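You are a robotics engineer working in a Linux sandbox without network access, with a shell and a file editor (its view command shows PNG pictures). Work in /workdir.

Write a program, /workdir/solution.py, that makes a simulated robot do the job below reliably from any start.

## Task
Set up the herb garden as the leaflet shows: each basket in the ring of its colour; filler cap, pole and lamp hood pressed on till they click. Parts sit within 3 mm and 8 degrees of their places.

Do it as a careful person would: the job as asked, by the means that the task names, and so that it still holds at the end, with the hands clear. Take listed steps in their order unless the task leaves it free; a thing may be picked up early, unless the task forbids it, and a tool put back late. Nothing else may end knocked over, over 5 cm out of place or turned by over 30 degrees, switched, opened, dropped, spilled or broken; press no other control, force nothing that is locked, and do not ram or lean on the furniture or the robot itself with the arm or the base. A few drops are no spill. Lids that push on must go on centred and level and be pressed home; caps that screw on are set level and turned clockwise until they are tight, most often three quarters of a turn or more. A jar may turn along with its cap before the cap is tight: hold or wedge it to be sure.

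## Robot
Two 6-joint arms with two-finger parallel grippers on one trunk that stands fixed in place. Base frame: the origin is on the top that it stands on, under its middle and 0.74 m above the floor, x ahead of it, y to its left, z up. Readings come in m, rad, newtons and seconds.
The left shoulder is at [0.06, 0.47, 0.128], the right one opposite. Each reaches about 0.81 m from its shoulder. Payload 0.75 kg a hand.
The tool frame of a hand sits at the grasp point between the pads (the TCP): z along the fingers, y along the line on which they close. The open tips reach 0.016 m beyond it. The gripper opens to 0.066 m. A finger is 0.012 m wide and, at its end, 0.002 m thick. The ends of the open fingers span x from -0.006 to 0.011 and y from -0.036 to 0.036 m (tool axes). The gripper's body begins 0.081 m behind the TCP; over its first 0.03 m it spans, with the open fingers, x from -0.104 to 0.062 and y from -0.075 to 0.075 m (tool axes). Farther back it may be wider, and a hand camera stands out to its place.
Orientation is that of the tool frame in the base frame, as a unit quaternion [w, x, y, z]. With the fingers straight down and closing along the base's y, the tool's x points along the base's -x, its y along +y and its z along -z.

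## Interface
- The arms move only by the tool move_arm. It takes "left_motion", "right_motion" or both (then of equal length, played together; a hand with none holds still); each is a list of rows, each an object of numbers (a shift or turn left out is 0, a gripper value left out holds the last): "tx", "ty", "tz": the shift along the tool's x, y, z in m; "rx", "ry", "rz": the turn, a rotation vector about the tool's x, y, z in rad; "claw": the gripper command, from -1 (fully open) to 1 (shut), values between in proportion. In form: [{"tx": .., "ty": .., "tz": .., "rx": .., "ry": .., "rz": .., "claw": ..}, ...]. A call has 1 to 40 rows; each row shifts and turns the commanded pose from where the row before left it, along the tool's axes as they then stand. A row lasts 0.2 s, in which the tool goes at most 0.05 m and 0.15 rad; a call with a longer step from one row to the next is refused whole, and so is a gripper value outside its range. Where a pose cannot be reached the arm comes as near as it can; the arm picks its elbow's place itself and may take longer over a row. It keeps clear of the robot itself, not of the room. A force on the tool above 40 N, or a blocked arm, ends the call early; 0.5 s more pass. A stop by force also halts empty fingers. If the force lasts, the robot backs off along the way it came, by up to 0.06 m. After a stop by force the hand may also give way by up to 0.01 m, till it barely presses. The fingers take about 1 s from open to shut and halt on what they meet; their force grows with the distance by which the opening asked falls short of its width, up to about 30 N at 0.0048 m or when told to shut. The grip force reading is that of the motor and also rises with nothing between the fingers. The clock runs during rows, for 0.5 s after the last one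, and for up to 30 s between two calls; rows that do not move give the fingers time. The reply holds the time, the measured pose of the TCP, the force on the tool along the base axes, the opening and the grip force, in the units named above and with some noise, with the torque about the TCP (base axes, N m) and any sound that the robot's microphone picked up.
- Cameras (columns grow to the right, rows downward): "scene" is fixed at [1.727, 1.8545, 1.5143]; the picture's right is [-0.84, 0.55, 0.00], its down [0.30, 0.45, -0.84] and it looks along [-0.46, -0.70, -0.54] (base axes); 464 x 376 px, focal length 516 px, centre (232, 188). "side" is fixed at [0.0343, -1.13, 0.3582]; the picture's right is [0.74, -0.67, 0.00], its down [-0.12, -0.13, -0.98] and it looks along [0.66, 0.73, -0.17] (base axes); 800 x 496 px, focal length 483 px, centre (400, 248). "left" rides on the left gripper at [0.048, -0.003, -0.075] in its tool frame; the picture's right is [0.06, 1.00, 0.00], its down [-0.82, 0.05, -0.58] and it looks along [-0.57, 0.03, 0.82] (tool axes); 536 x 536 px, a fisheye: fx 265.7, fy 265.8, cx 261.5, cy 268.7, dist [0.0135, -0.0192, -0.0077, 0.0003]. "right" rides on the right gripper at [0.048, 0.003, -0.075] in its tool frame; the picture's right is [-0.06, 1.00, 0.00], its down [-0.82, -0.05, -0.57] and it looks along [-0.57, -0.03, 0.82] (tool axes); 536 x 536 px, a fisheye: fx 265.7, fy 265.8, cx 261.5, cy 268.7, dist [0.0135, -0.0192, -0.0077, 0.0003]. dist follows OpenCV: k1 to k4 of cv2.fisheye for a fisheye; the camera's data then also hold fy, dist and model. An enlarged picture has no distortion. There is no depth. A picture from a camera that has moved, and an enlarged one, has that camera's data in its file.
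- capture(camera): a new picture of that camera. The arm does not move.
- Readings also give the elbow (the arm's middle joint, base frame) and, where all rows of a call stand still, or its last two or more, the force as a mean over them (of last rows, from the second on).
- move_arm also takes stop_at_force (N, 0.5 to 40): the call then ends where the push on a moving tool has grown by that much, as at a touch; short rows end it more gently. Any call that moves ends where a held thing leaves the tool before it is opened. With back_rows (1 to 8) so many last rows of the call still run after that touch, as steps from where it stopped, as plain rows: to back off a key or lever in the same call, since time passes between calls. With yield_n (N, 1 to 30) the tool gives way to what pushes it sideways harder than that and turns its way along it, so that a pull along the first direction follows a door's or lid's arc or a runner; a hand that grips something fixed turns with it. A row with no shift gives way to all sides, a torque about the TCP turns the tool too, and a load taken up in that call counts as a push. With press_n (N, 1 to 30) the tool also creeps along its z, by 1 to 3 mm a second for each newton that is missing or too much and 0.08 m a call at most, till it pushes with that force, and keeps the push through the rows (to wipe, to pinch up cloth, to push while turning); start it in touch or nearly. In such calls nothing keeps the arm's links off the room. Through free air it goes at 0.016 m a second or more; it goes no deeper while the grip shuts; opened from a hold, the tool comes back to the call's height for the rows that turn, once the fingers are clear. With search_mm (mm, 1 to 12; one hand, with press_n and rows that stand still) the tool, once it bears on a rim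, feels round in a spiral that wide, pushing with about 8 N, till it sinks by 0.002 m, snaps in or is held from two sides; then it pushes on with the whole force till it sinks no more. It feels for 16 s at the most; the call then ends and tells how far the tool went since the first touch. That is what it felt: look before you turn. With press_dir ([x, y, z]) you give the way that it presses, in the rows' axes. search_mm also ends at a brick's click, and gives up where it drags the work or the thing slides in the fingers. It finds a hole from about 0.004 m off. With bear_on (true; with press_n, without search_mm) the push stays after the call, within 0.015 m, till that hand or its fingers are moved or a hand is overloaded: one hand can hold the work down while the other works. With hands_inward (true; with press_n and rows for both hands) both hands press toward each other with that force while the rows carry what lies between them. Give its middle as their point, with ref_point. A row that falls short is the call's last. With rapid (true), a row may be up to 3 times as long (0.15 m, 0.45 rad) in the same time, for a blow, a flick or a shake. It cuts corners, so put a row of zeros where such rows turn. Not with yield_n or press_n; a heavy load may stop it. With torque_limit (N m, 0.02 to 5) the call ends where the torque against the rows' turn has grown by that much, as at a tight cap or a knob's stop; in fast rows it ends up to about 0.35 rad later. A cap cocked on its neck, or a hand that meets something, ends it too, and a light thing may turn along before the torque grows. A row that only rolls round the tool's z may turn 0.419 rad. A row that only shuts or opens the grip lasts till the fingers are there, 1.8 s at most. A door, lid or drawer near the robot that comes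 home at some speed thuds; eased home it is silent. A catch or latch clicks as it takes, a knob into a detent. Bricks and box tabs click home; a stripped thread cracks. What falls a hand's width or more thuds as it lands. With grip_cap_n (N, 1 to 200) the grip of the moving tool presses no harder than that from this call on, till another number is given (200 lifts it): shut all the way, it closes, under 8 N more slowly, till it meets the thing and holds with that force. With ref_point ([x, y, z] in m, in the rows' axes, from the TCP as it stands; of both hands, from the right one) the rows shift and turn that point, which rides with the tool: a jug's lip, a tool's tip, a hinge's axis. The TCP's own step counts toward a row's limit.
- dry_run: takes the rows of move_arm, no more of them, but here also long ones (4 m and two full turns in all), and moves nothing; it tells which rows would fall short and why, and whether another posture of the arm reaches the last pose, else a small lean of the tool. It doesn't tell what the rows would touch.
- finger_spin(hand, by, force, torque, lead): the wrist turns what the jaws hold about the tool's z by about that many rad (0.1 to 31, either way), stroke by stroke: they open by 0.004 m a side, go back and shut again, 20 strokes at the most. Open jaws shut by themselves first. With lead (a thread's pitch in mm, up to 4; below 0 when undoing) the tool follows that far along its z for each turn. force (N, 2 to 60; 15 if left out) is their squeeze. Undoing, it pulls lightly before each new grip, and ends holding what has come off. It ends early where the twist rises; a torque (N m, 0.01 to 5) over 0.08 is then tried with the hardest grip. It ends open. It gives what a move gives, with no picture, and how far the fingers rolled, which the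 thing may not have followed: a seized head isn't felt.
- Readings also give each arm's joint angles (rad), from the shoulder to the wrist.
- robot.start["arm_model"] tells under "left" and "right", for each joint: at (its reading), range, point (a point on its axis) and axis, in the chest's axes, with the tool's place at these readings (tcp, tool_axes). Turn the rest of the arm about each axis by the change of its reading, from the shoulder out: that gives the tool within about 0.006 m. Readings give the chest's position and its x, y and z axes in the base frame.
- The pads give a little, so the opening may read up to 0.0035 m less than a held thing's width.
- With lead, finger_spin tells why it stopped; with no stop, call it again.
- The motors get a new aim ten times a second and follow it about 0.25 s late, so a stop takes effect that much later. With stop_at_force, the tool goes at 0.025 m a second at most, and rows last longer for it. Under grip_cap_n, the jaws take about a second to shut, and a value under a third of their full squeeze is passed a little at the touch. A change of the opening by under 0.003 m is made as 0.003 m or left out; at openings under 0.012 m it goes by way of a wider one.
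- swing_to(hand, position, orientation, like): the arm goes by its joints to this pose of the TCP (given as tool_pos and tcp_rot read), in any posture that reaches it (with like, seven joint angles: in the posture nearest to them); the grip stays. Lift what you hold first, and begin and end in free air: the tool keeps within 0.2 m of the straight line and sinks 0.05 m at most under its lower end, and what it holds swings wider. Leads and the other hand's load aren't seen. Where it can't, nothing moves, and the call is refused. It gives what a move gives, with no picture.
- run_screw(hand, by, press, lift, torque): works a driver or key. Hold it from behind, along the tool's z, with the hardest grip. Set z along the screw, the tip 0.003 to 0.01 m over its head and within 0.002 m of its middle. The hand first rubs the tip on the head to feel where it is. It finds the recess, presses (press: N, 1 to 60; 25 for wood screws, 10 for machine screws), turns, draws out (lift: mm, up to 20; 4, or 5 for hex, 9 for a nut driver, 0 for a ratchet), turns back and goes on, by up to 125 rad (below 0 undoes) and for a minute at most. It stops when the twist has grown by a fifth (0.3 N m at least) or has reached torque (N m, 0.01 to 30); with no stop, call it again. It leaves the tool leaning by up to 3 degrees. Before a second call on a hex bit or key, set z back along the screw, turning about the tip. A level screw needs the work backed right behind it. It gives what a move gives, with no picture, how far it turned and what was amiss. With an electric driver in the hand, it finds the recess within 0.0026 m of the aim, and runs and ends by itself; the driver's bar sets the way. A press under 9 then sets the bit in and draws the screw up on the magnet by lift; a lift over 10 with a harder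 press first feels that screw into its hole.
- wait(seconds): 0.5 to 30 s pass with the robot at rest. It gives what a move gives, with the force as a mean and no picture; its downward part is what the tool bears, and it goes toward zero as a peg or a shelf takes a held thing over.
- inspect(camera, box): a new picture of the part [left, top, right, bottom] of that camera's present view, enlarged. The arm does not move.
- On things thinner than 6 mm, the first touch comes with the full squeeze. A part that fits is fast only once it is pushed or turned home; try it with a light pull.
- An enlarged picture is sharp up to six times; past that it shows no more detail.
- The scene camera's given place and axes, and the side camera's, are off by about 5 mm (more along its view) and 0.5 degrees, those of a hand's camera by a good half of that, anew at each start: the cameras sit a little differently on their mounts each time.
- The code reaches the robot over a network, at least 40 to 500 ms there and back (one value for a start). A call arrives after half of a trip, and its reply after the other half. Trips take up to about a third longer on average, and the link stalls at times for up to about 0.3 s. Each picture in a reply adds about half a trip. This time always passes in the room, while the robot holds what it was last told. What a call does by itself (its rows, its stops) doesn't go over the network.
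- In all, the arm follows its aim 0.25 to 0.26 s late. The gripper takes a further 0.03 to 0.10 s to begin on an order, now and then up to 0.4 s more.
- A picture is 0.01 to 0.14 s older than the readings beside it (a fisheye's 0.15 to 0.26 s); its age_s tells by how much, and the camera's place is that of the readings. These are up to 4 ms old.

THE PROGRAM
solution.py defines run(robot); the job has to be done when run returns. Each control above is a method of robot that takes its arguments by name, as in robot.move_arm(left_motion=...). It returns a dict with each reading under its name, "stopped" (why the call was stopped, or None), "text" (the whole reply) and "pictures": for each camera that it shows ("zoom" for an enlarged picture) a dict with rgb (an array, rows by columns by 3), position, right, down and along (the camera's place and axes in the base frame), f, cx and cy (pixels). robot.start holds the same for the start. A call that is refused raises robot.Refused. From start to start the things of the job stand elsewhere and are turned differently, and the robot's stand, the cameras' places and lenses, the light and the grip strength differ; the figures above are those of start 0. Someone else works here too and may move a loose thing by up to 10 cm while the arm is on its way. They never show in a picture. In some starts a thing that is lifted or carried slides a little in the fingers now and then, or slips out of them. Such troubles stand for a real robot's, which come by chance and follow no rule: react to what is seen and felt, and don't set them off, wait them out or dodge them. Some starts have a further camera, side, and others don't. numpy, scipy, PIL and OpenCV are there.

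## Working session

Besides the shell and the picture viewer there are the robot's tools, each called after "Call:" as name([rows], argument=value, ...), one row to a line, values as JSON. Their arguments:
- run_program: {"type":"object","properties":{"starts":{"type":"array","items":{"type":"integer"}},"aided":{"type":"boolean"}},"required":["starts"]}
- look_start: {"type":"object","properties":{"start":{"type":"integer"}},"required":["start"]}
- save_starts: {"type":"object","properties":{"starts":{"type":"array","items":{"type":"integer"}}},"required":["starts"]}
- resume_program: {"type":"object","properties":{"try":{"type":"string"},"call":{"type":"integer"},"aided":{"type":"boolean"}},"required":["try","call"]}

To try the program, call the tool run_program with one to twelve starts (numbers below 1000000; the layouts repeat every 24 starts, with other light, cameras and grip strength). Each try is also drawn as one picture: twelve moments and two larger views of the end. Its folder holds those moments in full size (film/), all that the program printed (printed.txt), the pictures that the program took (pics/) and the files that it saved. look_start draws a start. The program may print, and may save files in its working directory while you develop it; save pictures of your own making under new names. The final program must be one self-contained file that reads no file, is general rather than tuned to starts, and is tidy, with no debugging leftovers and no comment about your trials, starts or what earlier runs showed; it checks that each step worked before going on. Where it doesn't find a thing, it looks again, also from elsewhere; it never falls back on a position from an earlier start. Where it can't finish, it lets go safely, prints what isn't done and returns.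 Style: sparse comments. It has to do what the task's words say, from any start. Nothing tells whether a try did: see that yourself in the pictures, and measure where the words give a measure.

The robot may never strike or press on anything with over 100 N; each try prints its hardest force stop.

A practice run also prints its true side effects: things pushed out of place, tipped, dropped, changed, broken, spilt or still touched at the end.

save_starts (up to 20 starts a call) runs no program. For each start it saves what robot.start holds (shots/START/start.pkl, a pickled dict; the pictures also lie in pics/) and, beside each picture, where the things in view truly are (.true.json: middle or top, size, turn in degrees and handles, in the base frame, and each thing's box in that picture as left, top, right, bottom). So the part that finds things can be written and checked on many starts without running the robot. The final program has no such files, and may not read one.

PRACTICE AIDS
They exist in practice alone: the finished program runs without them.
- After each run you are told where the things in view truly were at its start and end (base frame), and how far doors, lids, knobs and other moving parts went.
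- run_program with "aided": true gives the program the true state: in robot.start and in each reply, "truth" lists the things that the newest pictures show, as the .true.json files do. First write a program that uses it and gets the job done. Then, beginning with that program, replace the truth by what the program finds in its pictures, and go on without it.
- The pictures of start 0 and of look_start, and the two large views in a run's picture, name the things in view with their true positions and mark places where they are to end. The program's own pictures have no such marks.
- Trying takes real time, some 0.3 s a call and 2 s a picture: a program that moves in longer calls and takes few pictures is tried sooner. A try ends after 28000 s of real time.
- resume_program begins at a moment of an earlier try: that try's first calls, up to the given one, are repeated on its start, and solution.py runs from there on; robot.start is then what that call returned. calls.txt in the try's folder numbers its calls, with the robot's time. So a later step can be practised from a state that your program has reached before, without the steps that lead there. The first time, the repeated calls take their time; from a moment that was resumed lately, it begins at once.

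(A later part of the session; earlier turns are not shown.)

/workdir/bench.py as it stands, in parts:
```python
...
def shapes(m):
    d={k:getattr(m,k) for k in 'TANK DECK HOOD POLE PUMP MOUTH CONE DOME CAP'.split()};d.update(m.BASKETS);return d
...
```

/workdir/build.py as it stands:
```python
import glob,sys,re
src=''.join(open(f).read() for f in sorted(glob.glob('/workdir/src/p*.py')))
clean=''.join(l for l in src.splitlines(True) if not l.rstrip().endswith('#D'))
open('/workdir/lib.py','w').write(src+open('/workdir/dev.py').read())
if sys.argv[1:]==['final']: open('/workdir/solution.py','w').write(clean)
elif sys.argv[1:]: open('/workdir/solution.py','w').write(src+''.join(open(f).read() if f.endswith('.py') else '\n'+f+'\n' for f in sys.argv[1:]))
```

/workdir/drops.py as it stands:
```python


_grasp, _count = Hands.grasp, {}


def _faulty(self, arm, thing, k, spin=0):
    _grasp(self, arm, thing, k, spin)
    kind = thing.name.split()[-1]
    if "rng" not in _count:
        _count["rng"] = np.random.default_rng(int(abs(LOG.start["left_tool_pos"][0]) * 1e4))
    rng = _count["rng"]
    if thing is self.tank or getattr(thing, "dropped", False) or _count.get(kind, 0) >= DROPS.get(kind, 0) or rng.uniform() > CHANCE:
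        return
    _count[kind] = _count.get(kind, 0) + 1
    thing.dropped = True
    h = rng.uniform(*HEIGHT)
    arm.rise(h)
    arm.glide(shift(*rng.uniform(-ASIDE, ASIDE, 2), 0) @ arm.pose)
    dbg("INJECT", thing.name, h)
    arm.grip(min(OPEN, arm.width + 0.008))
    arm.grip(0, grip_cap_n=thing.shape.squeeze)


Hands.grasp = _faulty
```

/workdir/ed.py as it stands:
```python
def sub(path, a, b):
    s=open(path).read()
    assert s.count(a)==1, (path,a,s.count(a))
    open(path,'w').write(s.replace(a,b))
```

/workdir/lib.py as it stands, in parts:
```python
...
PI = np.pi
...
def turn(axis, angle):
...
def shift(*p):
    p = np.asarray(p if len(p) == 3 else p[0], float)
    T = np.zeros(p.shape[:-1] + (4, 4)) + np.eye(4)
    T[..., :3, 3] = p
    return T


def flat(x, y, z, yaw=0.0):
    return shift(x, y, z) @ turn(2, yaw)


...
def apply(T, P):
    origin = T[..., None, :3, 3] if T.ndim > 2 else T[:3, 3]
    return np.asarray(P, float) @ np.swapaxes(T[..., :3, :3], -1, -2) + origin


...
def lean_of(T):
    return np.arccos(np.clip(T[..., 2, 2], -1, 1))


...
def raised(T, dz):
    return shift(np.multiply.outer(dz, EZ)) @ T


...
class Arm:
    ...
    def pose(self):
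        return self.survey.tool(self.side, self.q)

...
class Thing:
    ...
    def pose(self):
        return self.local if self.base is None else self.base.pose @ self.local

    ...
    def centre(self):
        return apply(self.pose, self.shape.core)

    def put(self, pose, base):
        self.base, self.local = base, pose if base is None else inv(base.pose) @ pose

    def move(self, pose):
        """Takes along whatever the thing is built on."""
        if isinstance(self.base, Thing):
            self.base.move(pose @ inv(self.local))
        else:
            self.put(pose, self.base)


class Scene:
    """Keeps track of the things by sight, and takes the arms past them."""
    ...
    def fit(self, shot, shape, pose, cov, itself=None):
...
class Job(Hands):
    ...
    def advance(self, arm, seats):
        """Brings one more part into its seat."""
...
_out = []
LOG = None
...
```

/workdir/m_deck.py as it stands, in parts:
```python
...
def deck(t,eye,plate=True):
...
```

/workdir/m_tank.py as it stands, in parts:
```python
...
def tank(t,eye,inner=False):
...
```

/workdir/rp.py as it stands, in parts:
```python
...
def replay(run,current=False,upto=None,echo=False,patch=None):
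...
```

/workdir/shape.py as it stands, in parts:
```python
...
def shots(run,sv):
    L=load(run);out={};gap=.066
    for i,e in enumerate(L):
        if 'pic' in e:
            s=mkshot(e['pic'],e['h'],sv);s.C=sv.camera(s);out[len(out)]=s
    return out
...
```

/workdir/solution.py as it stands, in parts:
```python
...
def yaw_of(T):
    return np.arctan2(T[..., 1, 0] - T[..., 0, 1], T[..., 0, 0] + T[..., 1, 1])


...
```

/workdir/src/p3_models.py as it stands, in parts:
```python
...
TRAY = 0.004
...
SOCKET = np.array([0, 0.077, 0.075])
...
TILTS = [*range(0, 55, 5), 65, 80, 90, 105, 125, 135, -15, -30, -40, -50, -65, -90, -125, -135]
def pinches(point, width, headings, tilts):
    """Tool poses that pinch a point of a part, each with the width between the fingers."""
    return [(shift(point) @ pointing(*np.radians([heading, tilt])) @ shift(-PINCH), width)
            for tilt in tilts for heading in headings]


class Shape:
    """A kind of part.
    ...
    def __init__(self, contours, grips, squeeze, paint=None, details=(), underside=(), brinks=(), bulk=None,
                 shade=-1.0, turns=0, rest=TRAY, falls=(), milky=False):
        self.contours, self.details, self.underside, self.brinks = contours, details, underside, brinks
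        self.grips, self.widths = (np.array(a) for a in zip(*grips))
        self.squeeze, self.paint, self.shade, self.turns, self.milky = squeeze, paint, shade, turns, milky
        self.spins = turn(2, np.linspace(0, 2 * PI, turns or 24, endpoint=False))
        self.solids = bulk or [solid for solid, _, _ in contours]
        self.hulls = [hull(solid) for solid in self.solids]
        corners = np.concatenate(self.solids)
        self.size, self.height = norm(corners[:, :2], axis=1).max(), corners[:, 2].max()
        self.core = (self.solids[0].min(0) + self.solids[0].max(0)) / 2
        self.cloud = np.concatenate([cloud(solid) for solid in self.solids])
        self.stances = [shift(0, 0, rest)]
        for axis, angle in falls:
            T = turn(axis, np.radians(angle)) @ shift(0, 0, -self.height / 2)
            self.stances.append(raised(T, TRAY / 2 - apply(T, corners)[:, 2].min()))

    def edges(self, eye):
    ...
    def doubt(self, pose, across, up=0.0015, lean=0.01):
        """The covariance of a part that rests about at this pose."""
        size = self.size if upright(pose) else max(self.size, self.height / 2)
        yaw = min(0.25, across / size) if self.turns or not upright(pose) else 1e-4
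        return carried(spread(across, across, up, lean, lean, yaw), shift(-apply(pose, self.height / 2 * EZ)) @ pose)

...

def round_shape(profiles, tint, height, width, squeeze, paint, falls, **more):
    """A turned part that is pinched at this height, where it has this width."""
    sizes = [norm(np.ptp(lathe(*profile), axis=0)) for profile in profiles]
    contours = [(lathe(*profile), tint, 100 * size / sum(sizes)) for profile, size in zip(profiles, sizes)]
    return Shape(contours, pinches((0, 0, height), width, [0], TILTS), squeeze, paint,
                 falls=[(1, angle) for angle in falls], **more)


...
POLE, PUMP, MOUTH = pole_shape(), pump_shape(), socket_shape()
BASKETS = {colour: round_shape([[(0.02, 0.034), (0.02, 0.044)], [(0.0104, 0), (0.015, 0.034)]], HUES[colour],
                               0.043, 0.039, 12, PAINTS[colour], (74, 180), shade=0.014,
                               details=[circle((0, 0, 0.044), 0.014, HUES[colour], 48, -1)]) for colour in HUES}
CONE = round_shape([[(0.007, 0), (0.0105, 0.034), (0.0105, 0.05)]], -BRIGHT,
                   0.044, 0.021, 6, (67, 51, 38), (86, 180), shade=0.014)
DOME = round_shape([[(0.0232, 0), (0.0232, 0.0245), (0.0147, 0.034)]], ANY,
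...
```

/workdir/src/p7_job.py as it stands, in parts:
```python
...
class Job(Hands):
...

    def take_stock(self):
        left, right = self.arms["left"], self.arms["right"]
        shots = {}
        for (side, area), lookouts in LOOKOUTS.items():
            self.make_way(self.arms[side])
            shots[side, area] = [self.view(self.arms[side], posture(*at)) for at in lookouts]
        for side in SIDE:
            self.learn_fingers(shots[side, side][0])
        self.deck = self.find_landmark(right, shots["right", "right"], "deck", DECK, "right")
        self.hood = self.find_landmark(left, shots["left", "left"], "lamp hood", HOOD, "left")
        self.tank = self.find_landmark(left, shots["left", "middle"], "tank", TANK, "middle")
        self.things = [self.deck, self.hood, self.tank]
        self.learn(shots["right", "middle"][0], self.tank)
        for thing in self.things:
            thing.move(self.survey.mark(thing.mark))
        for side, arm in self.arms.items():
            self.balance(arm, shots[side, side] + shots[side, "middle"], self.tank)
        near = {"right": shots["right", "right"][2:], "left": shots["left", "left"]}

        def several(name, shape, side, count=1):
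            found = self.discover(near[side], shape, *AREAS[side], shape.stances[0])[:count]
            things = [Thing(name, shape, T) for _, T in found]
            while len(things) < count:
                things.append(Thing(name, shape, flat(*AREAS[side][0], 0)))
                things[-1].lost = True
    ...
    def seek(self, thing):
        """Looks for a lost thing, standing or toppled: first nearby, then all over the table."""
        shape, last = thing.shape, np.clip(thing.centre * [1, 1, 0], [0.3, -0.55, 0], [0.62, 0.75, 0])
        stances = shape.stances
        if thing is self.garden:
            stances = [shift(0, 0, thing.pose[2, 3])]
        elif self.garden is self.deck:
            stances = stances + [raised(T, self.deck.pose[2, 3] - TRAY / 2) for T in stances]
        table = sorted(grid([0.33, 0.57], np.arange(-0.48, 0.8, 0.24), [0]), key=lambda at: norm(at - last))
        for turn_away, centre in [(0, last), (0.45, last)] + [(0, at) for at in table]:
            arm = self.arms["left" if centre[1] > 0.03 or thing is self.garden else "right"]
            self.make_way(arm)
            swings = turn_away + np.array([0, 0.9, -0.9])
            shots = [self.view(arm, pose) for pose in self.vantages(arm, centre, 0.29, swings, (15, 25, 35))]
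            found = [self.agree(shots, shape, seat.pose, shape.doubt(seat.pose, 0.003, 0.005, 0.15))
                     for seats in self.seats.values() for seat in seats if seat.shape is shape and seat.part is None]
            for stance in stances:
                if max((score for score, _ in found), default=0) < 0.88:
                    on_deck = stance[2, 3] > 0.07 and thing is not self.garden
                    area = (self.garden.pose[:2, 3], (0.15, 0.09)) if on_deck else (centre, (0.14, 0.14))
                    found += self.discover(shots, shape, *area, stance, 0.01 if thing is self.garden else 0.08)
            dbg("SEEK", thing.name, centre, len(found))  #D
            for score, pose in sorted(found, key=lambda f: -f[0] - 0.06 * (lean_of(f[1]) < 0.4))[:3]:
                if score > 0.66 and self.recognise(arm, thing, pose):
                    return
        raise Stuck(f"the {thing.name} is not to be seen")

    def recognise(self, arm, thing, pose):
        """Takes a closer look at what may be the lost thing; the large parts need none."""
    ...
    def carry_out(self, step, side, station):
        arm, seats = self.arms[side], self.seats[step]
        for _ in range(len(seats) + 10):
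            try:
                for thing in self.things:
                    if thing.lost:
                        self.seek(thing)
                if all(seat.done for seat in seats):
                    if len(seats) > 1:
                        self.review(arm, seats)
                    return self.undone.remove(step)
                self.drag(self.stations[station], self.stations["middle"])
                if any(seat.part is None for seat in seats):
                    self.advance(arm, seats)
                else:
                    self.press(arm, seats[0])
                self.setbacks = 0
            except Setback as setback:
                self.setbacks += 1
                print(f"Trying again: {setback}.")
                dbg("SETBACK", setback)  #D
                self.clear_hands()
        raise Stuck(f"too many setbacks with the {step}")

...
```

```bash
cd /workdir && export OMP_NUM_THREADS=1 && python3 - <<'EOF'
from ed import sub
P='src/p7_job.py'
sub(P,'''    def take_stock(self):
''','''    def orient_tank(self, shots):
        """Only its socket tells the tank from itself turned half round."""
        def socket(pose):
            at = pose @ shift(SOCKET)
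            fits = [self.fit(shot, MOUTH, at, MOUTH.doubt(at, 0.001), self.tank) for shot in shots]
            return sum(fit.support * fit.share for fit in fits)

        self.tank.move(max(self.tank.pose, self.tank.pose @ turn(2, PI), key=socket))

    def take_stock(self):
''')
sub(P,'''        for side, arm in self.arms.items():
            self.balance''','''        self.orient_tank(shots["left", "middle"] + shots["right", "middle"])
        for side, arm in self.arms.items():
            self.balance''')
sub(P,'''                if score > 0.66 and self.recognise(arm, thing, pose):
                    return
''','''                if score > 0.66 and self.recognise(arm, thing, pose):
                    if thing is self.tank:
                        self.orient_tank(shots)
                    return
''')
sub(P,'''        stances = shape.stances
        if thing is self.garden:
            stances = [shift(0, 0, thing.pose[2, 3])]
        elif self.garden is self.deck:
            stances = stances + [raised(T, self.deck.pose[2, 3] - TRAY / 2) for T in stances]
''','''        stances = shape.stances + [shape.tipped(1, angle) for angle in (25, 155) if not shape.turns]
        if thing is self.garden:
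            stances = [shift(0, 0, thing.pose[2, 3])]
        elif self.garden is self.deck:
            stances += [raised(T, self.deck.pose[2, 3] - TRAY / 2) for T in shape.stances]
''')
sub(P,'"""Looks for a lost thing, standing or toppled: first','"""Looks for a lost thing, standing, leaning or toppled: first')
sub(P,'range(len(seats) + 10)','range(len(seats) + 16)')
P='src/p3_models.py'
sub(P,'''        self.stances = [shift(0, 0, rest)]
        for axis, angle in falls:
            T = turn(axis, np.radians(angle)) @ shift(0, 0, -self.height / 2)
            self.stances.append(raised(T, TRAY / 2 - apply(T, corners)[:, 2].min()))
''','''        self.stances = [shift(0, 0, rest)] + [self.tipped(*fall) for fall in falls]

    def tipped(self, axis, angle):
        T = turn(axis, np.radians(angle)) @ shift(0, 0, -self.height / 2)
        return raised(T, TRAY / 2 - apply(T, np.concatenate(self.solids))[:, 2].min())
''')
sub(P,'''def round_shape(profiles, tint, height, width, squeeze, paint, falls, **more):
    """A turned part that is pinched at this height, where it has this width."""
''','''def round_shape(profiles, tint, height, width, squeeze, paint, falls, waist=None, **more):
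    """A turned part that is pinched at this height, where it has this width; upside down, at its waist."""
''')
sub(P,'''    return Shape(contours, pinches((0, 0, height), width, [0], TILTS), squeeze, paint,
                 falls=[(1, angle) for angle in falls], **more)
''','''    grips = pinches((0, 0, height), width, [0], TILTS)
    if waist:
        grips += pinches((0, 0, 0.02), waist, [0], (125, 135, -125, -135))
    return Shape(contours, grips, squeeze, paint, falls=[(1, angle) for angle in falls], **more)
''')
sub(P,'PAINTS[colour], (74, 180), shade=0.014,','PAINTS[colour], (74, 90, 180), 0.026, shade=0.014,')
sub(P,'(67, 51, 38), (86, 180), shade=0.014)','(67, 51, 38), (86, 180), 0.018, shade=0.014)')
EOF
python3 build.py && cat > b.py <<'EOF'
"""b.py RUN:call : replays with the run's code, then swaps in the current shapes/logic for one seek round or one advance"""
import rp,sys,lib,bench,numpy as np,time
class Done(BaseException): pass
for arg in sys.argv[1:]:
    run,call=arg.split(':');call=int(call)
    def patch(m):
        m.KEPT=None;m.print=lambda *a:None;names={id(v):k for k,v in bench.shapes(m).items()};old=m.Scene.discover
        def discover(self,shots,shape,centre,half,stance,lean=.01):
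            if len(m.LOG.log)-1>=call:
                S=bench.shapes(lib)[names[id(shape)]]
                for st in S.stances+[S.tipped(1,a) for a in (25,155)]:
                    t=time.time();r=old(self,shots,S,centre,half,st,lean)
                    print(run,len(m.LOG.log)-1,'stance %d'%np.degrees(m.lean_of(st)),[(round(float(s),2),*m.apply(T,S.core).round(3).tolist(),int(np.degrees(m.lean_of(T)))) for s,T in r],'%.0fs'%(time.time()-t),flush=True)
                tr=m.LOG.last['truth'];print([(t['name'],np.round(t['centre'],3).tolist()) for t in tr if names[id(shape)].split()[0].lower() in t['name']])
                raise Done
            return old(self,shots,shape,centre,half,stance,lean)
        m.Scene.discover=discover
    try: rp.replay(run,patch=patch)
    except Done: pass
EOF
time (python3 b.py 018_start44:204 018_start46:199 > /tmp/o0 & python3 b.py 018_start45:205 > /tmp/o1; wait); cat /tmp/o0 /tmp/o1
```

```text
018_start44 204 stance 0 [] 0s
018_start44 204 stance 74 [] 2s
018_start44 204 stance 90 [] 2s
018_start44 204 stance 180 [] 0s
018_start44 204 stance 25 [] 2s
018_start44 204 stance 155 [(0.95, 0.632, -0.3, 0.015, 156)] 2s
[('red seed basket', [0.638, -0.304, 0.032])]
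018_start46 199 stance 0 [] 0s
018_start46 199 stance 74 [] 1s
018_start46 199 stance 90 [] 1s
018_start46 199 stance 180 [(0.73, 0.517, -0.121, 0.015, 174)] 0s
018_start46 199 stance 25 [] 1s
018_start46 199 stance 155 [(0.97, 0.516, -0.121, 0.017, 152)] 1s
[('blue seed basket', [0.506, -0.12, 0.032])]
018_start45 205 stance 0 [] 0s
018_start45 205 stance 74 [] 2s
018_start45 205 stance 90 [] 1s
018_start45 205 stance 180 [] 0s
018_start45 205 stance 25 [(0.92, 0.551, -0.159, 0.044, 26)] 1s
018_start45 205 stance 155 [] 1s
[('blue seed basket', [0.546, -0.163, 0.028])]
real	1m15.851s
user	1m53.497s
sys	0m0.240s
```

```bash
cd /workdir && export OMP_NUM_THREADS=1 && cat > b3.py <<'EOF'
"""b3.py RUN ... : at the end of a run's log, plans on with the current grips and stances (no motion)"""
import rp,sys,lib,bench,numpy as np,time,re
for run in sys.argv[1:]:
    def patch(m): m.KEPT=None;m.print=lambda *a:None
    m,job=rp.replay(run,patch=patch)
    for k,S in bench.shapes(m).items():
        N=bench.shapes(lib)[k];S.grips,S.widths,S.stances=N.grips,N.widths,N.stances
    class Got(Exception): pass
    def carry(arm,thing,k,spin,seat):
        print('  carry',arm.side,thing.name,'lean %d'%np.degrees(m.lean_of(thing.pose)),thing.centre.round(3),'grip',k,'->',seat.pose[:3,3].round(3),'lean %d'%np.degrees(m.lean_of(seat.pose)),[l[5:60] for l in m._out[-3:]])
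        if seat.base: seat.part=thing
        P=seat.pose
        if abs(m.lean_of(P)-m.PI/2)<.01 and 'basket' in thing.name: P=m.flat(P[0,3],P[1,3],0,np.arctan2(P[1,2],P[0,2]))@thing.shape.stances[1];P=m.raised(P,-.002)
        thing.put(P,seat.base);raise Got
    job.carry=carry;seats=job.seats[job.undone[0]];print(run,job.undone[0])
    for i in range(7):
        if all(s.done for s in seats): break
        try: job.advance(job.arms['right'],seats)
        except Got: pass
        except m.Stuck as e: print('  ',e,m._out[-3:]);break
EOF
time (python3 b3.py 018_start49 018_start47 > /tmp/o0 & python3 b3.py 018_start51 > /tmp/o1; wait); cat /tmp/o0 /tmp/o1 | cut -c1-260
```

```text
ended: Stuck('there is no way to take the yellow basket')
018_start49 baskets
  carry right yellow basket lean 179 [ 0.484 -0.266  0.009] grip 26 -> [ 0.496 -0.554  0.02 ] lean 90 ['  choose right -1.03', '  choose left -0.986', 'RESTAGE yellow basket 0.00972 102 1.57']
  carry right yellow basket lean 74 [ 0.508 -0.542  0.021] grip 7 -> [ 0.459 -0.007  0.045] lean 0 ['  choose left -0.986', 'RESTAGE yellow basket 0.00972 102 1.57', '  choose right 0.013']
ended: Stuck('there is no way to take the blue basket')
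018_start47 baskets
  carry right blue basket lean 179 [ 0.498 -0.196  0.008] grip 28 -> [ 0.408 -0.514  0.02 ] lean 90 ['  choose right -0.793', '  choose left -1.04', 'RESTAGE blue basket 0.00778 102 1.57']
  carry right blue basket lean 74 [ 0.396 -0.502  0.021] grip 8 -> [0.498 0.046 0.045] lean 0 ['  choose left -1.04', 'RESTAGE blue basket 0.00778 102 1.57', '  choose right 0.0165']
ended: Stuck('there is no way to take the yellow basket')
018_start51 baskets
  carry right yellow basket lean 179 [ 0.599 -0.301  0.009] grip 28 -> [ 0.556 -0.454  0.02 ] lean 90 ['  choose right -1.02', '  choose left -0.981', 'RESTAGE yellow basket 0.00204 102 1.57']
  carry right yellow basket lean 74 [ 0.568 -0.442  0.021] grip 10 -> [ 0.461 -0.007  0.045] lean 0 ['  choose left -0.981', 'RESTAGE yellow basket 0.00204 102 1.57', '  choose right 0.0104']
real	1m39.217s
user	2m26.496s
sys	0m0.188s
```

```bash
cd /workdir && python3 build.py dev.py drops.py 'DROPS, CHANCE, HEIGHT, ASIDE = dict(dome=1, cap=1, pole=1, basket=1, cone=1), 0.7, (0.035, 0.05), 0.006' && cp solution.py old/020.py && cat > b.py <<'EOF'
import rp,sys
def patch(m): m.KEPT=None
m,job=rp.replay(sys.argv[1],True,int(sys.argv[2]),patch=patch)
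print([l for l in m._out if ' drag ' in l or 'stations' in l], m.np.degrees(m.yaw_of(job.tank.pose)))
EOF
export OMP_NUM_THREADS=1; (python3 b.py 016_start29 70 & python3 b.py 017_start41 70; wait)
```

```text
REPLAY DIVERGED at 61 move_arm swing_to
['  56 stations -0.0854 0.245', '  56 drag [0.4719 0.0588] -8.4 grip 16 [-0.047  0.061  0.07 ] [5.     0.0078] 5'] -8.159620858163269
['  56 stations -0.0911 0.246', '  56 drag [0.5045 0.0635] 3.09 grip 16 [-0.047  0.061  0.07 ] [7.     0.0077] 7'] -0.4654409759739839
```

Call:
run_program(starts=[52,53,54,55,56,57,62,74], aided=true)

```text
start 52: the program ran to its end; ended at 1290 s after 954 calls; force stops 0; side effects: none; picture: runs/020_start52/film.png
truly, at the start (base frame, m): herb garden tank middle [0.493, 0.112, 0.038], turned 101.0 degrees; water pump middle [0.536, 0.472, 0.025], turned 87.0 degrees; grow deck middle [0.41, -0.211, 0.018], turned 85.0 degrees; green seed basket middle [0.614, -0.228, 0.026], turned 85.0 degrees; peat cone middle [0.609, -0.285, 0.029], turned 85.0 degrees; sprouting dome middle [0.591, 0.312, 0.021], turned 11.0 degrees; yellow seed basket middle [0.535, -0.279, 0.026], turned 85.0 degrees; peat cone middle [0.57, -0.226, 0.029], turned 180.0 degrees; sprouting dome middle [0.607, 0.399, 0.021], turned 87.0 degrees; red seed basket middle [0.605, -0.343, 0.026], turned 85.0 degrees; peat cone middle [0.53, -0.337, 0.029], turned 85.0 degrees; sprouting dome middle [0.623, 0.477, 0.021], turned -8.0 degrees; purple seed basket middle [0.648, -0.1, 0.026], turned 32.0 degrees; peat cone middle [0.505, -0.212, 0.029], turned -28.0 degrees; sprouting dome middle [0.529, 0.327, 0.021], turned 87.0 degrees; blue seed basket middle [0.581, -0.105, 0.026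], turned -4.0 degrees
truly, at the end (base frame, m): herb garden tank middle [0.438, 0.15, 0.038], turned 0.0 degrees; water pump middle [0.438, 0.136, 0.025], turned 0.0 degrees; grow deck middle [0.438, 0.136, 0.081], turned -1.0 degrees; green seed basket middle [0.349, 0.11, 0.067], turned -172.0 degrees; peat cone middle [0.348, 0.109, 0.073], turned 109.0 degrees; sprouting dome middle [0.394, 0.167, 0.096], turned -29.0 degrees; yellow seed basket middle [0.436, 0.109, 0.067], turned 107.0 degrees; peat cone middle [0.483, 0.166, 0.073], turned -151.0 degrees; sprouting dome middle [0.348, 0.109, 0.096], turned 44.0 degrees; red seed basket middle [0.528, 0.107, 0.067], turned 141.0 degrees; peat cone middle [0.436, 0.11, 0.073], turned 107.0 degrees; sprouting dome middle [0.528, 0.107, 0.096], turned -53.0 degrees; purple seed basket middle [0.395, 0.166, 0.067], turned 76.0 degrees; peat cone middle [0.394, 0.166, 0.073], turned -5.0 degrees; sprouting dome middle [0.484, 0.166, 0.096], turned 52.0 degrees; blue seed basket middle [0.483, 0.165, 0.067], turned -20.0 degrees
Trying again: the purple basket has slipped.
Trying again: the cone has slipped.
Trying again: the dome has slipped.
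The herb garden is set up; filler cap, pole and lamp hood have clicked.
cpu 78 calls 955

start 53: the program ran to its end; ended at 1469 s after 1096 calls; force stops 0; side effects: none; picture: runs/020_start53/film.png
truly, at the start (base frame, m): herb garden tank middle [0.478, 0.076, 0.038], turned -8.0 degrees; water pump middle [0.527, 0.431, 0.025], turned 93.0 degrees; grow deck middle [0.405, -0.235, 0.018], turned 95.0 degrees; green seed basket middle [0.61, -0.219, 0.026], turned 95.0 degrees; peat cone middle [0.614, -0.277, 0.029], turned 95.0 degrees; sprouting dome middle [0.621, 0.303, 0.021], turned 179.0 degrees; yellow seed basket middle [0.512, -0.285, 0.026], turned -82.0 degrees; peat cone middle [0.636, -0.164, 0.029], turned -126.0 degrees; sprouting dome middle [0.606, 0.366, 0.021], turned 93.0 degrees; red seed basket middle [0.619, -0.335, 0.026], turned 95.0 degrees; peat cone middle [0.544, -0.341, 0.029], turned 95.0 degrees; sprouting dome middle [0.602, 0.44, 0.021], turned 93.0 degrees; purple seed basket middle [0.601, -0.103, 0.026], turned 95.0 degrees; peat cone middle [0.535, -0.225, 0.029], turned 95.0 degrees; sprouting dome middle [0.536, 0.286, 0.021], turned 93.0 degrees; blue seed basket middle [0.561, -0.162, 0.026], turned -173.0 degrees
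truly, at the end (base frame, m): herb garden tank middle [0.439, 0.149, 0.038], turned -1.0 degrees; water pump middle [0.439, 0.135, 0.025], turned -1.0 degrees; grow deck middle [0.44, 0.135, 0.081], turned -1.0 degrees; green seed basket middle [0.349, 0.109, 0.067], turned 150.0 degrees; peat cone middle [0.348, 0.108, 0.073], turned 29.0 degrees; sprouting dome middle [0.396, 0.164, 0.096], turned 154.0 degrees; yellow seed basket middle [0.439, 0.107, 0.067], turned -39.0 degrees; peat cone middle [0.486, 0.164, 0.073], turned -92.0 degrees; sprouting dome middle [0.349, 0.108, 0.096], turned 87.0 degrees; red seed basket middle [0.528, 0.104, 0.067], turned 155.0 degrees; peat cone middle [0.394, 0.165, 0.073], turned 137.0 degrees; sprouting dome middle [0.486, 0.164, 0.096], turned 73.0 degrees; purple seed basket middle [0.395, 0.165, 0.067], turned 130.0 degrees; peat cone middle [0.439, 0.106, 0.073], turned 110.0 degrees; sprouting dome middle [0.44, 0.106, 0.096], turned 66.0 degrees; blue seed basket middle [0.486, 0.163, 0.067], turned -157.0 degrees
Trying again: the blue basket has slipped.
Trying again: the cone has slipped.
Trying again: the dome has slipped.
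Trying again: the filler cap has slipped.
Trying again: the filler cap did not click.
Trying again: the filler cap did not click.
Stopped: there is no way to take the filler cap. Not done: filler cap, pole, lamp hood.
cpu 185 calls 1097

start 54: the program ran to its end; ended at 2257 s after 1305 calls; force stops 0; side effects: none; picture: runs/020_start54/film.png
truly, at the start (base frame, m): herb garden tank middle [0.523, 0.073, 0.038], turned -26.0 degrees; water pump middle [0.531, 0.445, 0.025], turned 86.0 degrees; grow deck middle [0.405, -0.225, 0.018], turned 90.0 degrees; green seed basket middle [0.61, -0.225, 0.026], turned 90.0 degrees; peat cone middle [0.56, -0.292, 0.029], turned 172.0 degrees; sprouting dome middle [0.595, 0.295, 0.021], turned 86.0 degrees; yellow seed basket middle [0.508, -0.297, 0.026], turned 0.0 degrees; peat cone middle [0.582, -0.159, 0.029], turned 58.0 degrees; sprouting dome middle [0.6, 0.37, 0.021], turned 86.0 degrees; red seed basket middle [0.61, -0.341, 0.026], turned 90.0 degrees; peat cone middle [0.502, -0.344, 0.029], turned 132.0 degrees; sprouting dome middle [0.591, 0.448, 0.021], turned -75.0 degrees; purple seed basket middle [0.61, -0.109, 0.026], turned 90.0 degrees; peat cone middle [0.501, -0.215, 0.029], turned -77.0 degrees; sprouting dome middle [0.52, 0.301, 0.021], turned 86.0 degrees; blue seed basket middle [0.535, -0.167, 0.026], turned 90.0 degrees
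truly, at the end (base frame, m): herb garden tank middle [0.434, 0.15, 0.038], turned -2.0 degrees; water pump middle [0.434, 0.136, 0.025], turned -1.0 degrees; grow deck middle [0.434, 0.136, 0.081], turned -2.0 degrees; green seed basket middle [0.343, 0.11, 0.067], turned 114.0 degrees; peat cone middle [0.523, 0.104, 0.073], turned -165.0 degrees; sprouting dome middle [0.389, 0.166, 0.096], turned 61.0 degrees; yellow seed basket middle [0.434, 0.107, 0.067], turned -2.0 degrees; peat cone middle [0.48, 0.165, 0.073], turned 70.0 degrees; sprouting dome middle [0.523, 0.105, 0.096], turned 48.0 degrees; red seed basket middle [0.523, 0.104, 0.067], turned 132.0 degrees; peat cone middle [0.434, 0.107, 0.073], turned 163.0 degrees; sprouting dome middle [0.435, 0.107, 0.096], turned -114.0 degrees; purple seed basket middle [0.39, 0.166, 0.067], turned 127.0 degrees; peat cone middle [0.39, 0.165, 0.073], turned -46.0 degrees; sprouting dome middle [0.479, 0.165, 0.096], turned 88.0 degrees; blue seed basket middle [0.48, 0.164, 0.067], turned 77.0 degrees
Trying again: the blue basket has slipped.
Trying again: the blue basket lies badly in the fingers.
Trying again: the right hand does not get to its place.
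Trying again: the right hand does not get to its place.
Trying again: the right hand does not get to its place.
Trying again: the right hand does not get to its place.
Trying again: the right hand does not get to its place.
Trying again: the right hand does not get to its place.
Trying again: the deck is not where it was.
Trying again: the cone has slipped.
Trying again: the dome has slipped.
Trying again: the pole has slipped.
The herb garden is set up; filler cap, pole and lamp hood have clicked.
cpu 219 calls 1306

start 55: the program ran to its end; ended at 1605 s after 1089 calls; force stops 0; side effects: none; picture: runs/020_start55/film.png
truly, at the start (base frame, m): herb garden tank middle [0.483, 0.097, 0.038], turned 19.0 degrees; water pump middle [0.528, 0.456, 0.025], turned 95.0 degrees; grow deck middle [0.405, -0.225, 0.018], turned 90.0 degrees; green seed basket middle [0.61, -0.225, 0.026], turned 90.0 degrees; peat cone middle [0.498, -0.215, 0.029], turned -117.0 degrees; sprouting dome middle [0.616, 0.319, 0.021], turned 95.0 degrees; yellow seed basket middle [0.535, -0.283, 0.026], turned 90.0 degrees; peat cone middle [0.61, -0.167, 0.029], turned 90.0 degrees; sprouting dome middle [0.609, 0.394, 0.021], turned 95.0 degrees; red seed basket middle [0.631, -0.313, 0.026], turned -102.0 degrees; peat cone middle [0.535, -0.341, 0.029], turned 90.0 degrees; sprouting dome middle [0.602, 0.468, 0.021], turned 95.0 degrees; purple seed basket middle [0.61, -0.109, 0.026], turned 90.0 degrees; peat cone middle [0.535, -0.225, 0.029], turned 90.0 degrees; sprouting dome middle [0.541, 0.312, 0.021], turned 95.0 degrees; blue seed basket middle [0.535, -0.167, 0.026], turned 90.0 degrees
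truly, at the end (base frame, m): herb garden tank middle [0.435, 0.144, 0.038], turned -1.0 degrees; water pump middle [0.434, 0.13, 0.025], turned -1.0 degrees; grow deck middle [0.435, 0.131, 0.081], turned -1.0 degrees; green seed basket middle [0.344, 0.104, 0.067], turned 132.0 degrees; peat cone middle [0.434, 0.103, 0.073], turned -93.0 degrees; sprouting dome middle [0.391, 0.161, 0.096], turned 51.0 degrees; yellow seed basket middle [0.434, 0.103, 0.067], turned 165.0 degrees; peat cone middle [0.481, 0.159, 0.073], turned 102.0 degrees; sprouting dome middle [0.345, 0.105, 0.096], turned 83.0 degrees; red seed basket middle [0.525, 0.101, 0.067], turned -59.0 degrees; peat cone middle [0.391, 0.161, 0.073], turned 134.0 degrees; sprouting dome middle [0.525, 0.101, 0.096], turned 49.0 degrees; purple seed basket middle [0.391, 0.161, 0.067], turned -172.0 degrees; peat cone middle [0.344, 0.104, 0.073], turned 106.0 degrees; sprouting dome middle [0.481, 0.16, 0.096], turned 77.0 degrees; blue seed basket middle [0.482, 0.159, 0.067], turned 76.0 degrees
Trying again: the red basket has slipped.
Trying again: the cone has slipped.
Trying again: the dome has slipped.
Trying again: the filler cap has slipped.
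Trying again: the filler cap is not where it was.
The herb garden is set up; filler cap, pole and lamp hood have clicked.
cpu 138 calls 1090

start 56: the program ran to its end; ended at 2754 s after 1716 calls; force stops 0; side effects: none; picture: runs/020_start56/film.png
truly, at the start (base frame, m): herb garden tank middle [0.532, 0.076, 0.038], turned -160.0 degrees; water pump middle [0.523, 0.455, 0.025], turned 91.0 degrees; grow deck middle [0.416, -0.225, 0.018], turned 92.0 degrees; green seed basket middle [0.621, -0.219, 0.026], turned 92.0 degrees; peat cone middle [0.602, -0.287, 0.029], turned -62.0 degrees; sprouting dome middle [0.601, 0.312, 0.021], turned 91.0 degrees; yellow seed basket middle [0.548, -0.279, 0.026], turned 92.0 degrees; peat cone middle [0.62, -0.161, 0.029], turned 92.0 degrees; sprouting dome middle [0.599, 0.387, 0.021], turned 91.0 degrees; red seed basket middle [0.625, -0.335, 0.026], turned 92.0 degrees; peat cone middle [0.511, -0.339, 0.029], turned 64.0 degrees; sprouting dome middle [0.597, 0.462, 0.021], turned 91.0 degrees; purple seed basket middle [0.618, -0.103, 0.026], turned 92.0 degrees; peat cone middle [0.546, -0.221, 0.029], turned 92.0 degrees; sprouting dome middle [0.526, 0.31, 0.021], turned 91.0 degrees; blue seed basket middle [0.545, -0.163, 0.026], turned 92.0 degrees
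truly, at the end (base frame, m): herb garden tank middle [0.438, 0.153, 0.038], turned 0.0 degrees; water pump middle [0.439, 0.139, 0.025], turned 0.0 degrees; grow deck middle [0.439, 0.139, 0.081], turned 0.0 degrees; green seed basket middle [0.349, 0.111, 0.067], turned -163.0 degrees; peat cone middle [0.348, 0.111, 0.073], turned 87.0 degrees; sprouting dome middle [0.395, 0.167, 0.096], turned 68.0 degrees; yellow seed basket middle [0.439, 0.112, 0.067], turned -120.0 degrees; peat cone middle [0.482, 0.169, 0.073], turned 104.0 degrees; sprouting dome middle [0.484, 0.169, 0.096], turned 81.0 degrees; red seed basket middle [0.528, 0.111, 0.067], turned 105.0 degrees; peat cone middle [0.527, 0.111, 0.073], turned 68.0 degrees; sprouting dome middle [0.348, 0.112, 0.096], turned 46.0 degrees; purple seed basket middle [0.395, 0.168, 0.067], turned 148.0 degrees; peat cone middle [0.439, 0.113, 0.073], turned 14.0 degrees; sprouting dome middle [0.438, 0.112, 0.096], turned 65.0 degrees; blue seed basket middle [0.483, 0.169, 0.067], turned 62.0 degrees
Trying again: the tank is not where it was.
Trying again: the yellow basket has slipped.
Trying again: the right hand does not get to its place.
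Trying again: the right hand does not get to its place.
Trying again: the yellow basket is not where it was.
Trying again: the cone is not where it was.
Trying again: the cone is not where it was.
Trying again: the cone is not where it was.
Trying again: the cone is not where it was.
Trying again: the cone has slipped.
Trying again: the cone is not where it was.
Trying again: the cone is not between the fingers.
Trying again: the dome has slipped.
Trying again: the pole has slipped.
The herb garden is set up; filler cap, pole and lamp hood have clicked.
cpu 345 calls 1717

start 57: the program ran to its end; ended at 2536 s after 2098 calls; force stops 0; side effects: none; picture: runs/020_start57/film.png
truly, at the start (base frame, m): herb garden tank middle [0.516, 0.115, 0.038], turned 104.0 degrees; water pump middle [0.509, 0.469, 0.025], turned -3.0 degrees; grow deck middle [0.416, -0.21, 0.018], turned 87.0 degrees; green seed basket middle [0.621, -0.22, 0.026], turned 87.0 degrees; peat cone middle [0.618, -0.278, 0.029], turned 87.0 degrees; sprouting dome middle [0.62, 0.32, 0.021], turned 82.0 degrees; yellow seed basket middle [0.543, -0.275, 0.026], turned 87.0 degrees; peat cone middle [0.58, -0.11, 0.029], turned 175.0 degrees; sprouting dome middle [0.619, 0.385, 0.021], turned 78.0 degrees; red seed basket middle [0.615, -0.336, 0.026], turned 87.0 degrees; peat cone middle [0.54, -0.332, 0.029], turned 87.0 degrees; sprouting dome middle [0.613, 0.482, 0.021], turned 86.0 degrees; purple seed basket middle [0.627, -0.104, 0.026], turned 87.0 degrees; peat cone middle [0.546, -0.217, 0.029], turned 87.0 degrees; sprouting dome middle [0.528, 0.338, 0.021], turned 86.0 degrees; blue seed basket middle [0.549, -0.159, 0.026], turned 87.0 degrees
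truly, at the end (base frame, m): herb garden tank middle [0.432, 0.142, 0.038], turned -1.0 degrees; water pump middle [0.431, 0.128, 0.025], turned -1.0 degrees; grow deck middle [0.432, 0.128, 0.081], turned -1.0 degrees; green seed basket middle [0.341, 0.103, 0.067], turned 157.0 degrees; peat cone middle [0.522, 0.098, 0.073], turned 112.0 degrees; sprouting dome middle [0.388, 0.158, 0.096], turned 60.0 degrees; yellow seed basket middle [0.432, 0.099, 0.067], turned 90.0 degrees; peat cone middle [0.477, 0.159, 0.073], turned -173.0 degrees; sprouting dome middle [0.342, 0.102, 0.096], turned 82.0 degrees; red seed basket middle [0.522, 0.097, 0.067], turned 127.0 degrees; peat cone middle [0.431, 0.1, 0.073], turned 111.0 degrees; sprouting dome middle [0.478, 0.157, 0.096], turned 25.0 degrees; purple seed basket middle [0.387, 0.159, 0.067], turned 155.0 degrees; peat cone middle [0.341, 0.101, 0.073], turned 106.0 degrees; sprouting dome middle [0.431, 0.1, 0.096], turned 53.0 degrees; blue seed basket middle [0.478, 0.158, 0.067], turned 149.0 degrees
Trying again: the yellow basket has slipped.
Trying again: the cone has slipped.
Trying again: the dome has slipped.
Trying again: the filler cap has slipped.
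Trying again: the filler cap is not where it was.
Trying again: the filler cap does not go in.
Trying again: the left arm was stopped: stopped in row 3 (left hand): the held thing left the tool; the commanded pose is now the measured one.
Trying again: the pole is not where it was.
Trying again: the filler cap does not go in.
Trying again: the filler cap does not go in.
Trying again: the pole is not where it was.
Trying again: the filler cap does not go in.
Trying again: the filler cap does not go in.
Trying again: the filler cap does not go in.
Trying again: the filler cap does not go in.
Trying again: the filler cap does not go in.
Trying again: the filler cap does not go in.
Trying again: the filler cap does not go in.
Trying again: the filler cap does not go in.
Trying again: the filler cap does not go in.
Stopped: too many setbacks with the filler cap. Not done: filler cap, pole, lamp hood.
cpu 244 calls 2099

start 62: the program ran to its end; ended at 1884 s after 1168 calls; force stops 0; side effects: none; picture: runs/020_start62/film.png
truly, at the start (base frame, m): herb garden tank middle [0.485, 0.064, 0.038], turned 160.0 degrees; water pump middle [0.543, 0.472, 0.025], turned 89.0 degrees; grow deck middle [0.418, -0.221, 0.018], turned 89.0 degrees; green seed basket middle [0.648, -0.239, 0.026], turned 30.0 degrees; peat cone middle [0.622, -0.283, 0.029], turned 89.0 degrees; sprouting dome middle [0.6, 0.302, 0.021], turned 85.0 degrees; yellow seed basket middle [0.547, -0.282, 0.026], turned 89.0 degrees; peat cone middle [0.649, -0.189, 0.029], turned -84.0 degrees; sprouting dome middle [0.608, 0.377, 0.021], turned 85.0 degrees; red seed basket middle [0.62, -0.341, 0.026], turned 89.0 degrees; peat cone middle [0.545, -0.34, 0.029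], turned 89.0 degrees; sprouting dome middle [0.628, 0.436, 0.021], turned -97.0 degrees; purple seed basket middle [0.625, -0.109, 0.026], turned 89.0 degrees; peat cone middle [0.572, -0.223, 0.029], turned -121.0 degrees; sprouting dome middle [0.509, 0.302, 0.021], turned 53.0 degrees; blue seed basket middle [0.549, -0.166, 0.026], turned 89.0 degrees
truly, at the end (base frame, m): herb garden tank middle [0.43, 0.155, 0.038], turned -1.0 degrees; water pump middle [0.43, 0.141, 0.025], turned -1.0 degrees; grow deck middle [0.431, 0.141, 0.081], turned -1.0 degrees; green seed basket middle [0.341, 0.114, 0.067], turned 47.0 degrees; peat cone middle [0.429, 0.112, 0.073], turned 121.0 degrees; sprouting dome middle [0.34, 0.115, 0.096], turned 60.0 degrees; yellow seed basket middle [0.43, 0.112, 0.067], turned 89.0 degrees; peat cone middle [0.521, 0.111, 0.073], turned -64.0 degrees; sprouting dome middle [0.475, 0.17, 0.096], turned 9.0 degrees; red seed basket middle [0.52, 0.111, 0.067], turned -85.0 degrees; peat cone middle [0.386, 0.172, 0.073], turned 133.0 degrees; sprouting dome middle [0.386, 0.172, 0.096], turned -136.0 degrees; purple seed basket middle [0.386, 0.172, 0.067], turned 112.0 degrees; peat cone middle [0.476, 0.171, 0.073], turned -124.0 degrees; sprouting dome middle [0.52, 0.11, 0.096], turned 26.0 degrees; blue seed basket middle [0.476, 0.17, 0.067], turned 137.0 degrees
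Trying again: the red basket has slipped.
Trying again: the red basket is not between the fingers.
Trying again: the red basket is not between the fingers.
Trying again: the red basket is not where it was.
Trying again: the cone has slipped.
Trying again: the dome has slipped.
Trying again: the pole has slipped.
The herb garden is set up; filler cap, pole and lamp hood have clicked.
cpu 238 calls 1169

start 74: the program ran to its end; ended at 1513 s after 1041 calls; force stops 0; side effects: none; picture: runs/020_start74/film.png
truly, at the start (base frame, m): herb garden tank middle [0.502, 0.111, 0.038], turned -174.0 degrees; water pump middle [0.512, 0.448, 0.025], turned 175.0 degrees; grow deck middle [0.415, -0.226, 0.018], turned 91.0 degrees; green seed basket middle [0.62, -0.222, 0.026], turned 91.0 degrees; peat cone middle [0.605, -0.292, 0.029], turned 121.0 degrees; sprouting dome middle [0.618, 0.302, 0.021], turned 92.0 degrees; yellow seed basket middle [0.546, -0.281, 0.026], turned 91.0 degrees; peat cone middle [0.589, -0.157, 0.029], turned 44.0 degrees; sprouting dome middle [0.616, 0.377, 0.021], turned 92.0 degrees; red seed basket middle [0.595, -0.337, 0.026], turned 175.0 degrees; peat cone middle [0.547, -0.339, 0.029], turned 91.0 degrees; sprouting dome middle [0.613, 0.452, 0.021], turned 92.0 degrees; purple seed basket middle [0.618, -0.106, 0.026], turned 91.0 degrees; peat cone middle [0.545, -0.223, 0.029], turned 91.0 degrees; sprouting dome middle [0.553, 0.303, 0.021], turned 84.0 degrees; blue seed basket middle [0.518, -0.162, 0.026], turned -60.0 degrees
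truly, at the end (base frame, m): herb garden tank middle [0.427, 0.149, 0.038], turned -1.0 degrees; water pump middle [0.427, 0.135, 0.025], turned -1.0 degrees; grow deck middle [0.428, 0.135, 0.081], turned -1.0 degrees; green seed basket middle [0.337, 0.108, 0.067], turned 133.0 degrees; peat cone middle [0.518, 0.105, 0.073], turned 149.0 degrees; sprouting dome middle [0.383, 0.166, 0.096], turned 67.0 degrees; yellow seed basket middle [0.427, 0.106, 0.067], turned 100.0 degrees; peat cone middle [0.337, 0.108, 0.073], turned 77.0 degrees; sprouting dome middle [0.337, 0.109, 0.096], turned 52.0 degrees; red seed basket middle [0.518, 0.105, 0.067], turned -160.0 degrees; peat cone middle [0.426, 0.106, 0.073], turned 118.0 degrees; sprouting dome middle [0.475, 0.166, 0.096], turned -3.0 degrees; purple seed basket middle [0.384, 0.167, 0.067], turned 113.0 degrees; peat cone middle [0.383, 0.167, 0.073], turned 110.0 degrees; sprouting dome middle [0.426, 0.106, 0.096], turned 48.0 degrees; blue seed basket middle [0.474, 0.166, 0.067], turned -25.0 degrees
Trying again: the blue basket has slipped.
Trying again: the cone has slipped.
Trying again: the dome has slipped.
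Trying again: the filler cap has slipped.
Trying again: the lamp hood is not where it was.
The herb garden is set up; filler cap, pole and lamp hood have clicked.
cpu 107 calls 1042
```

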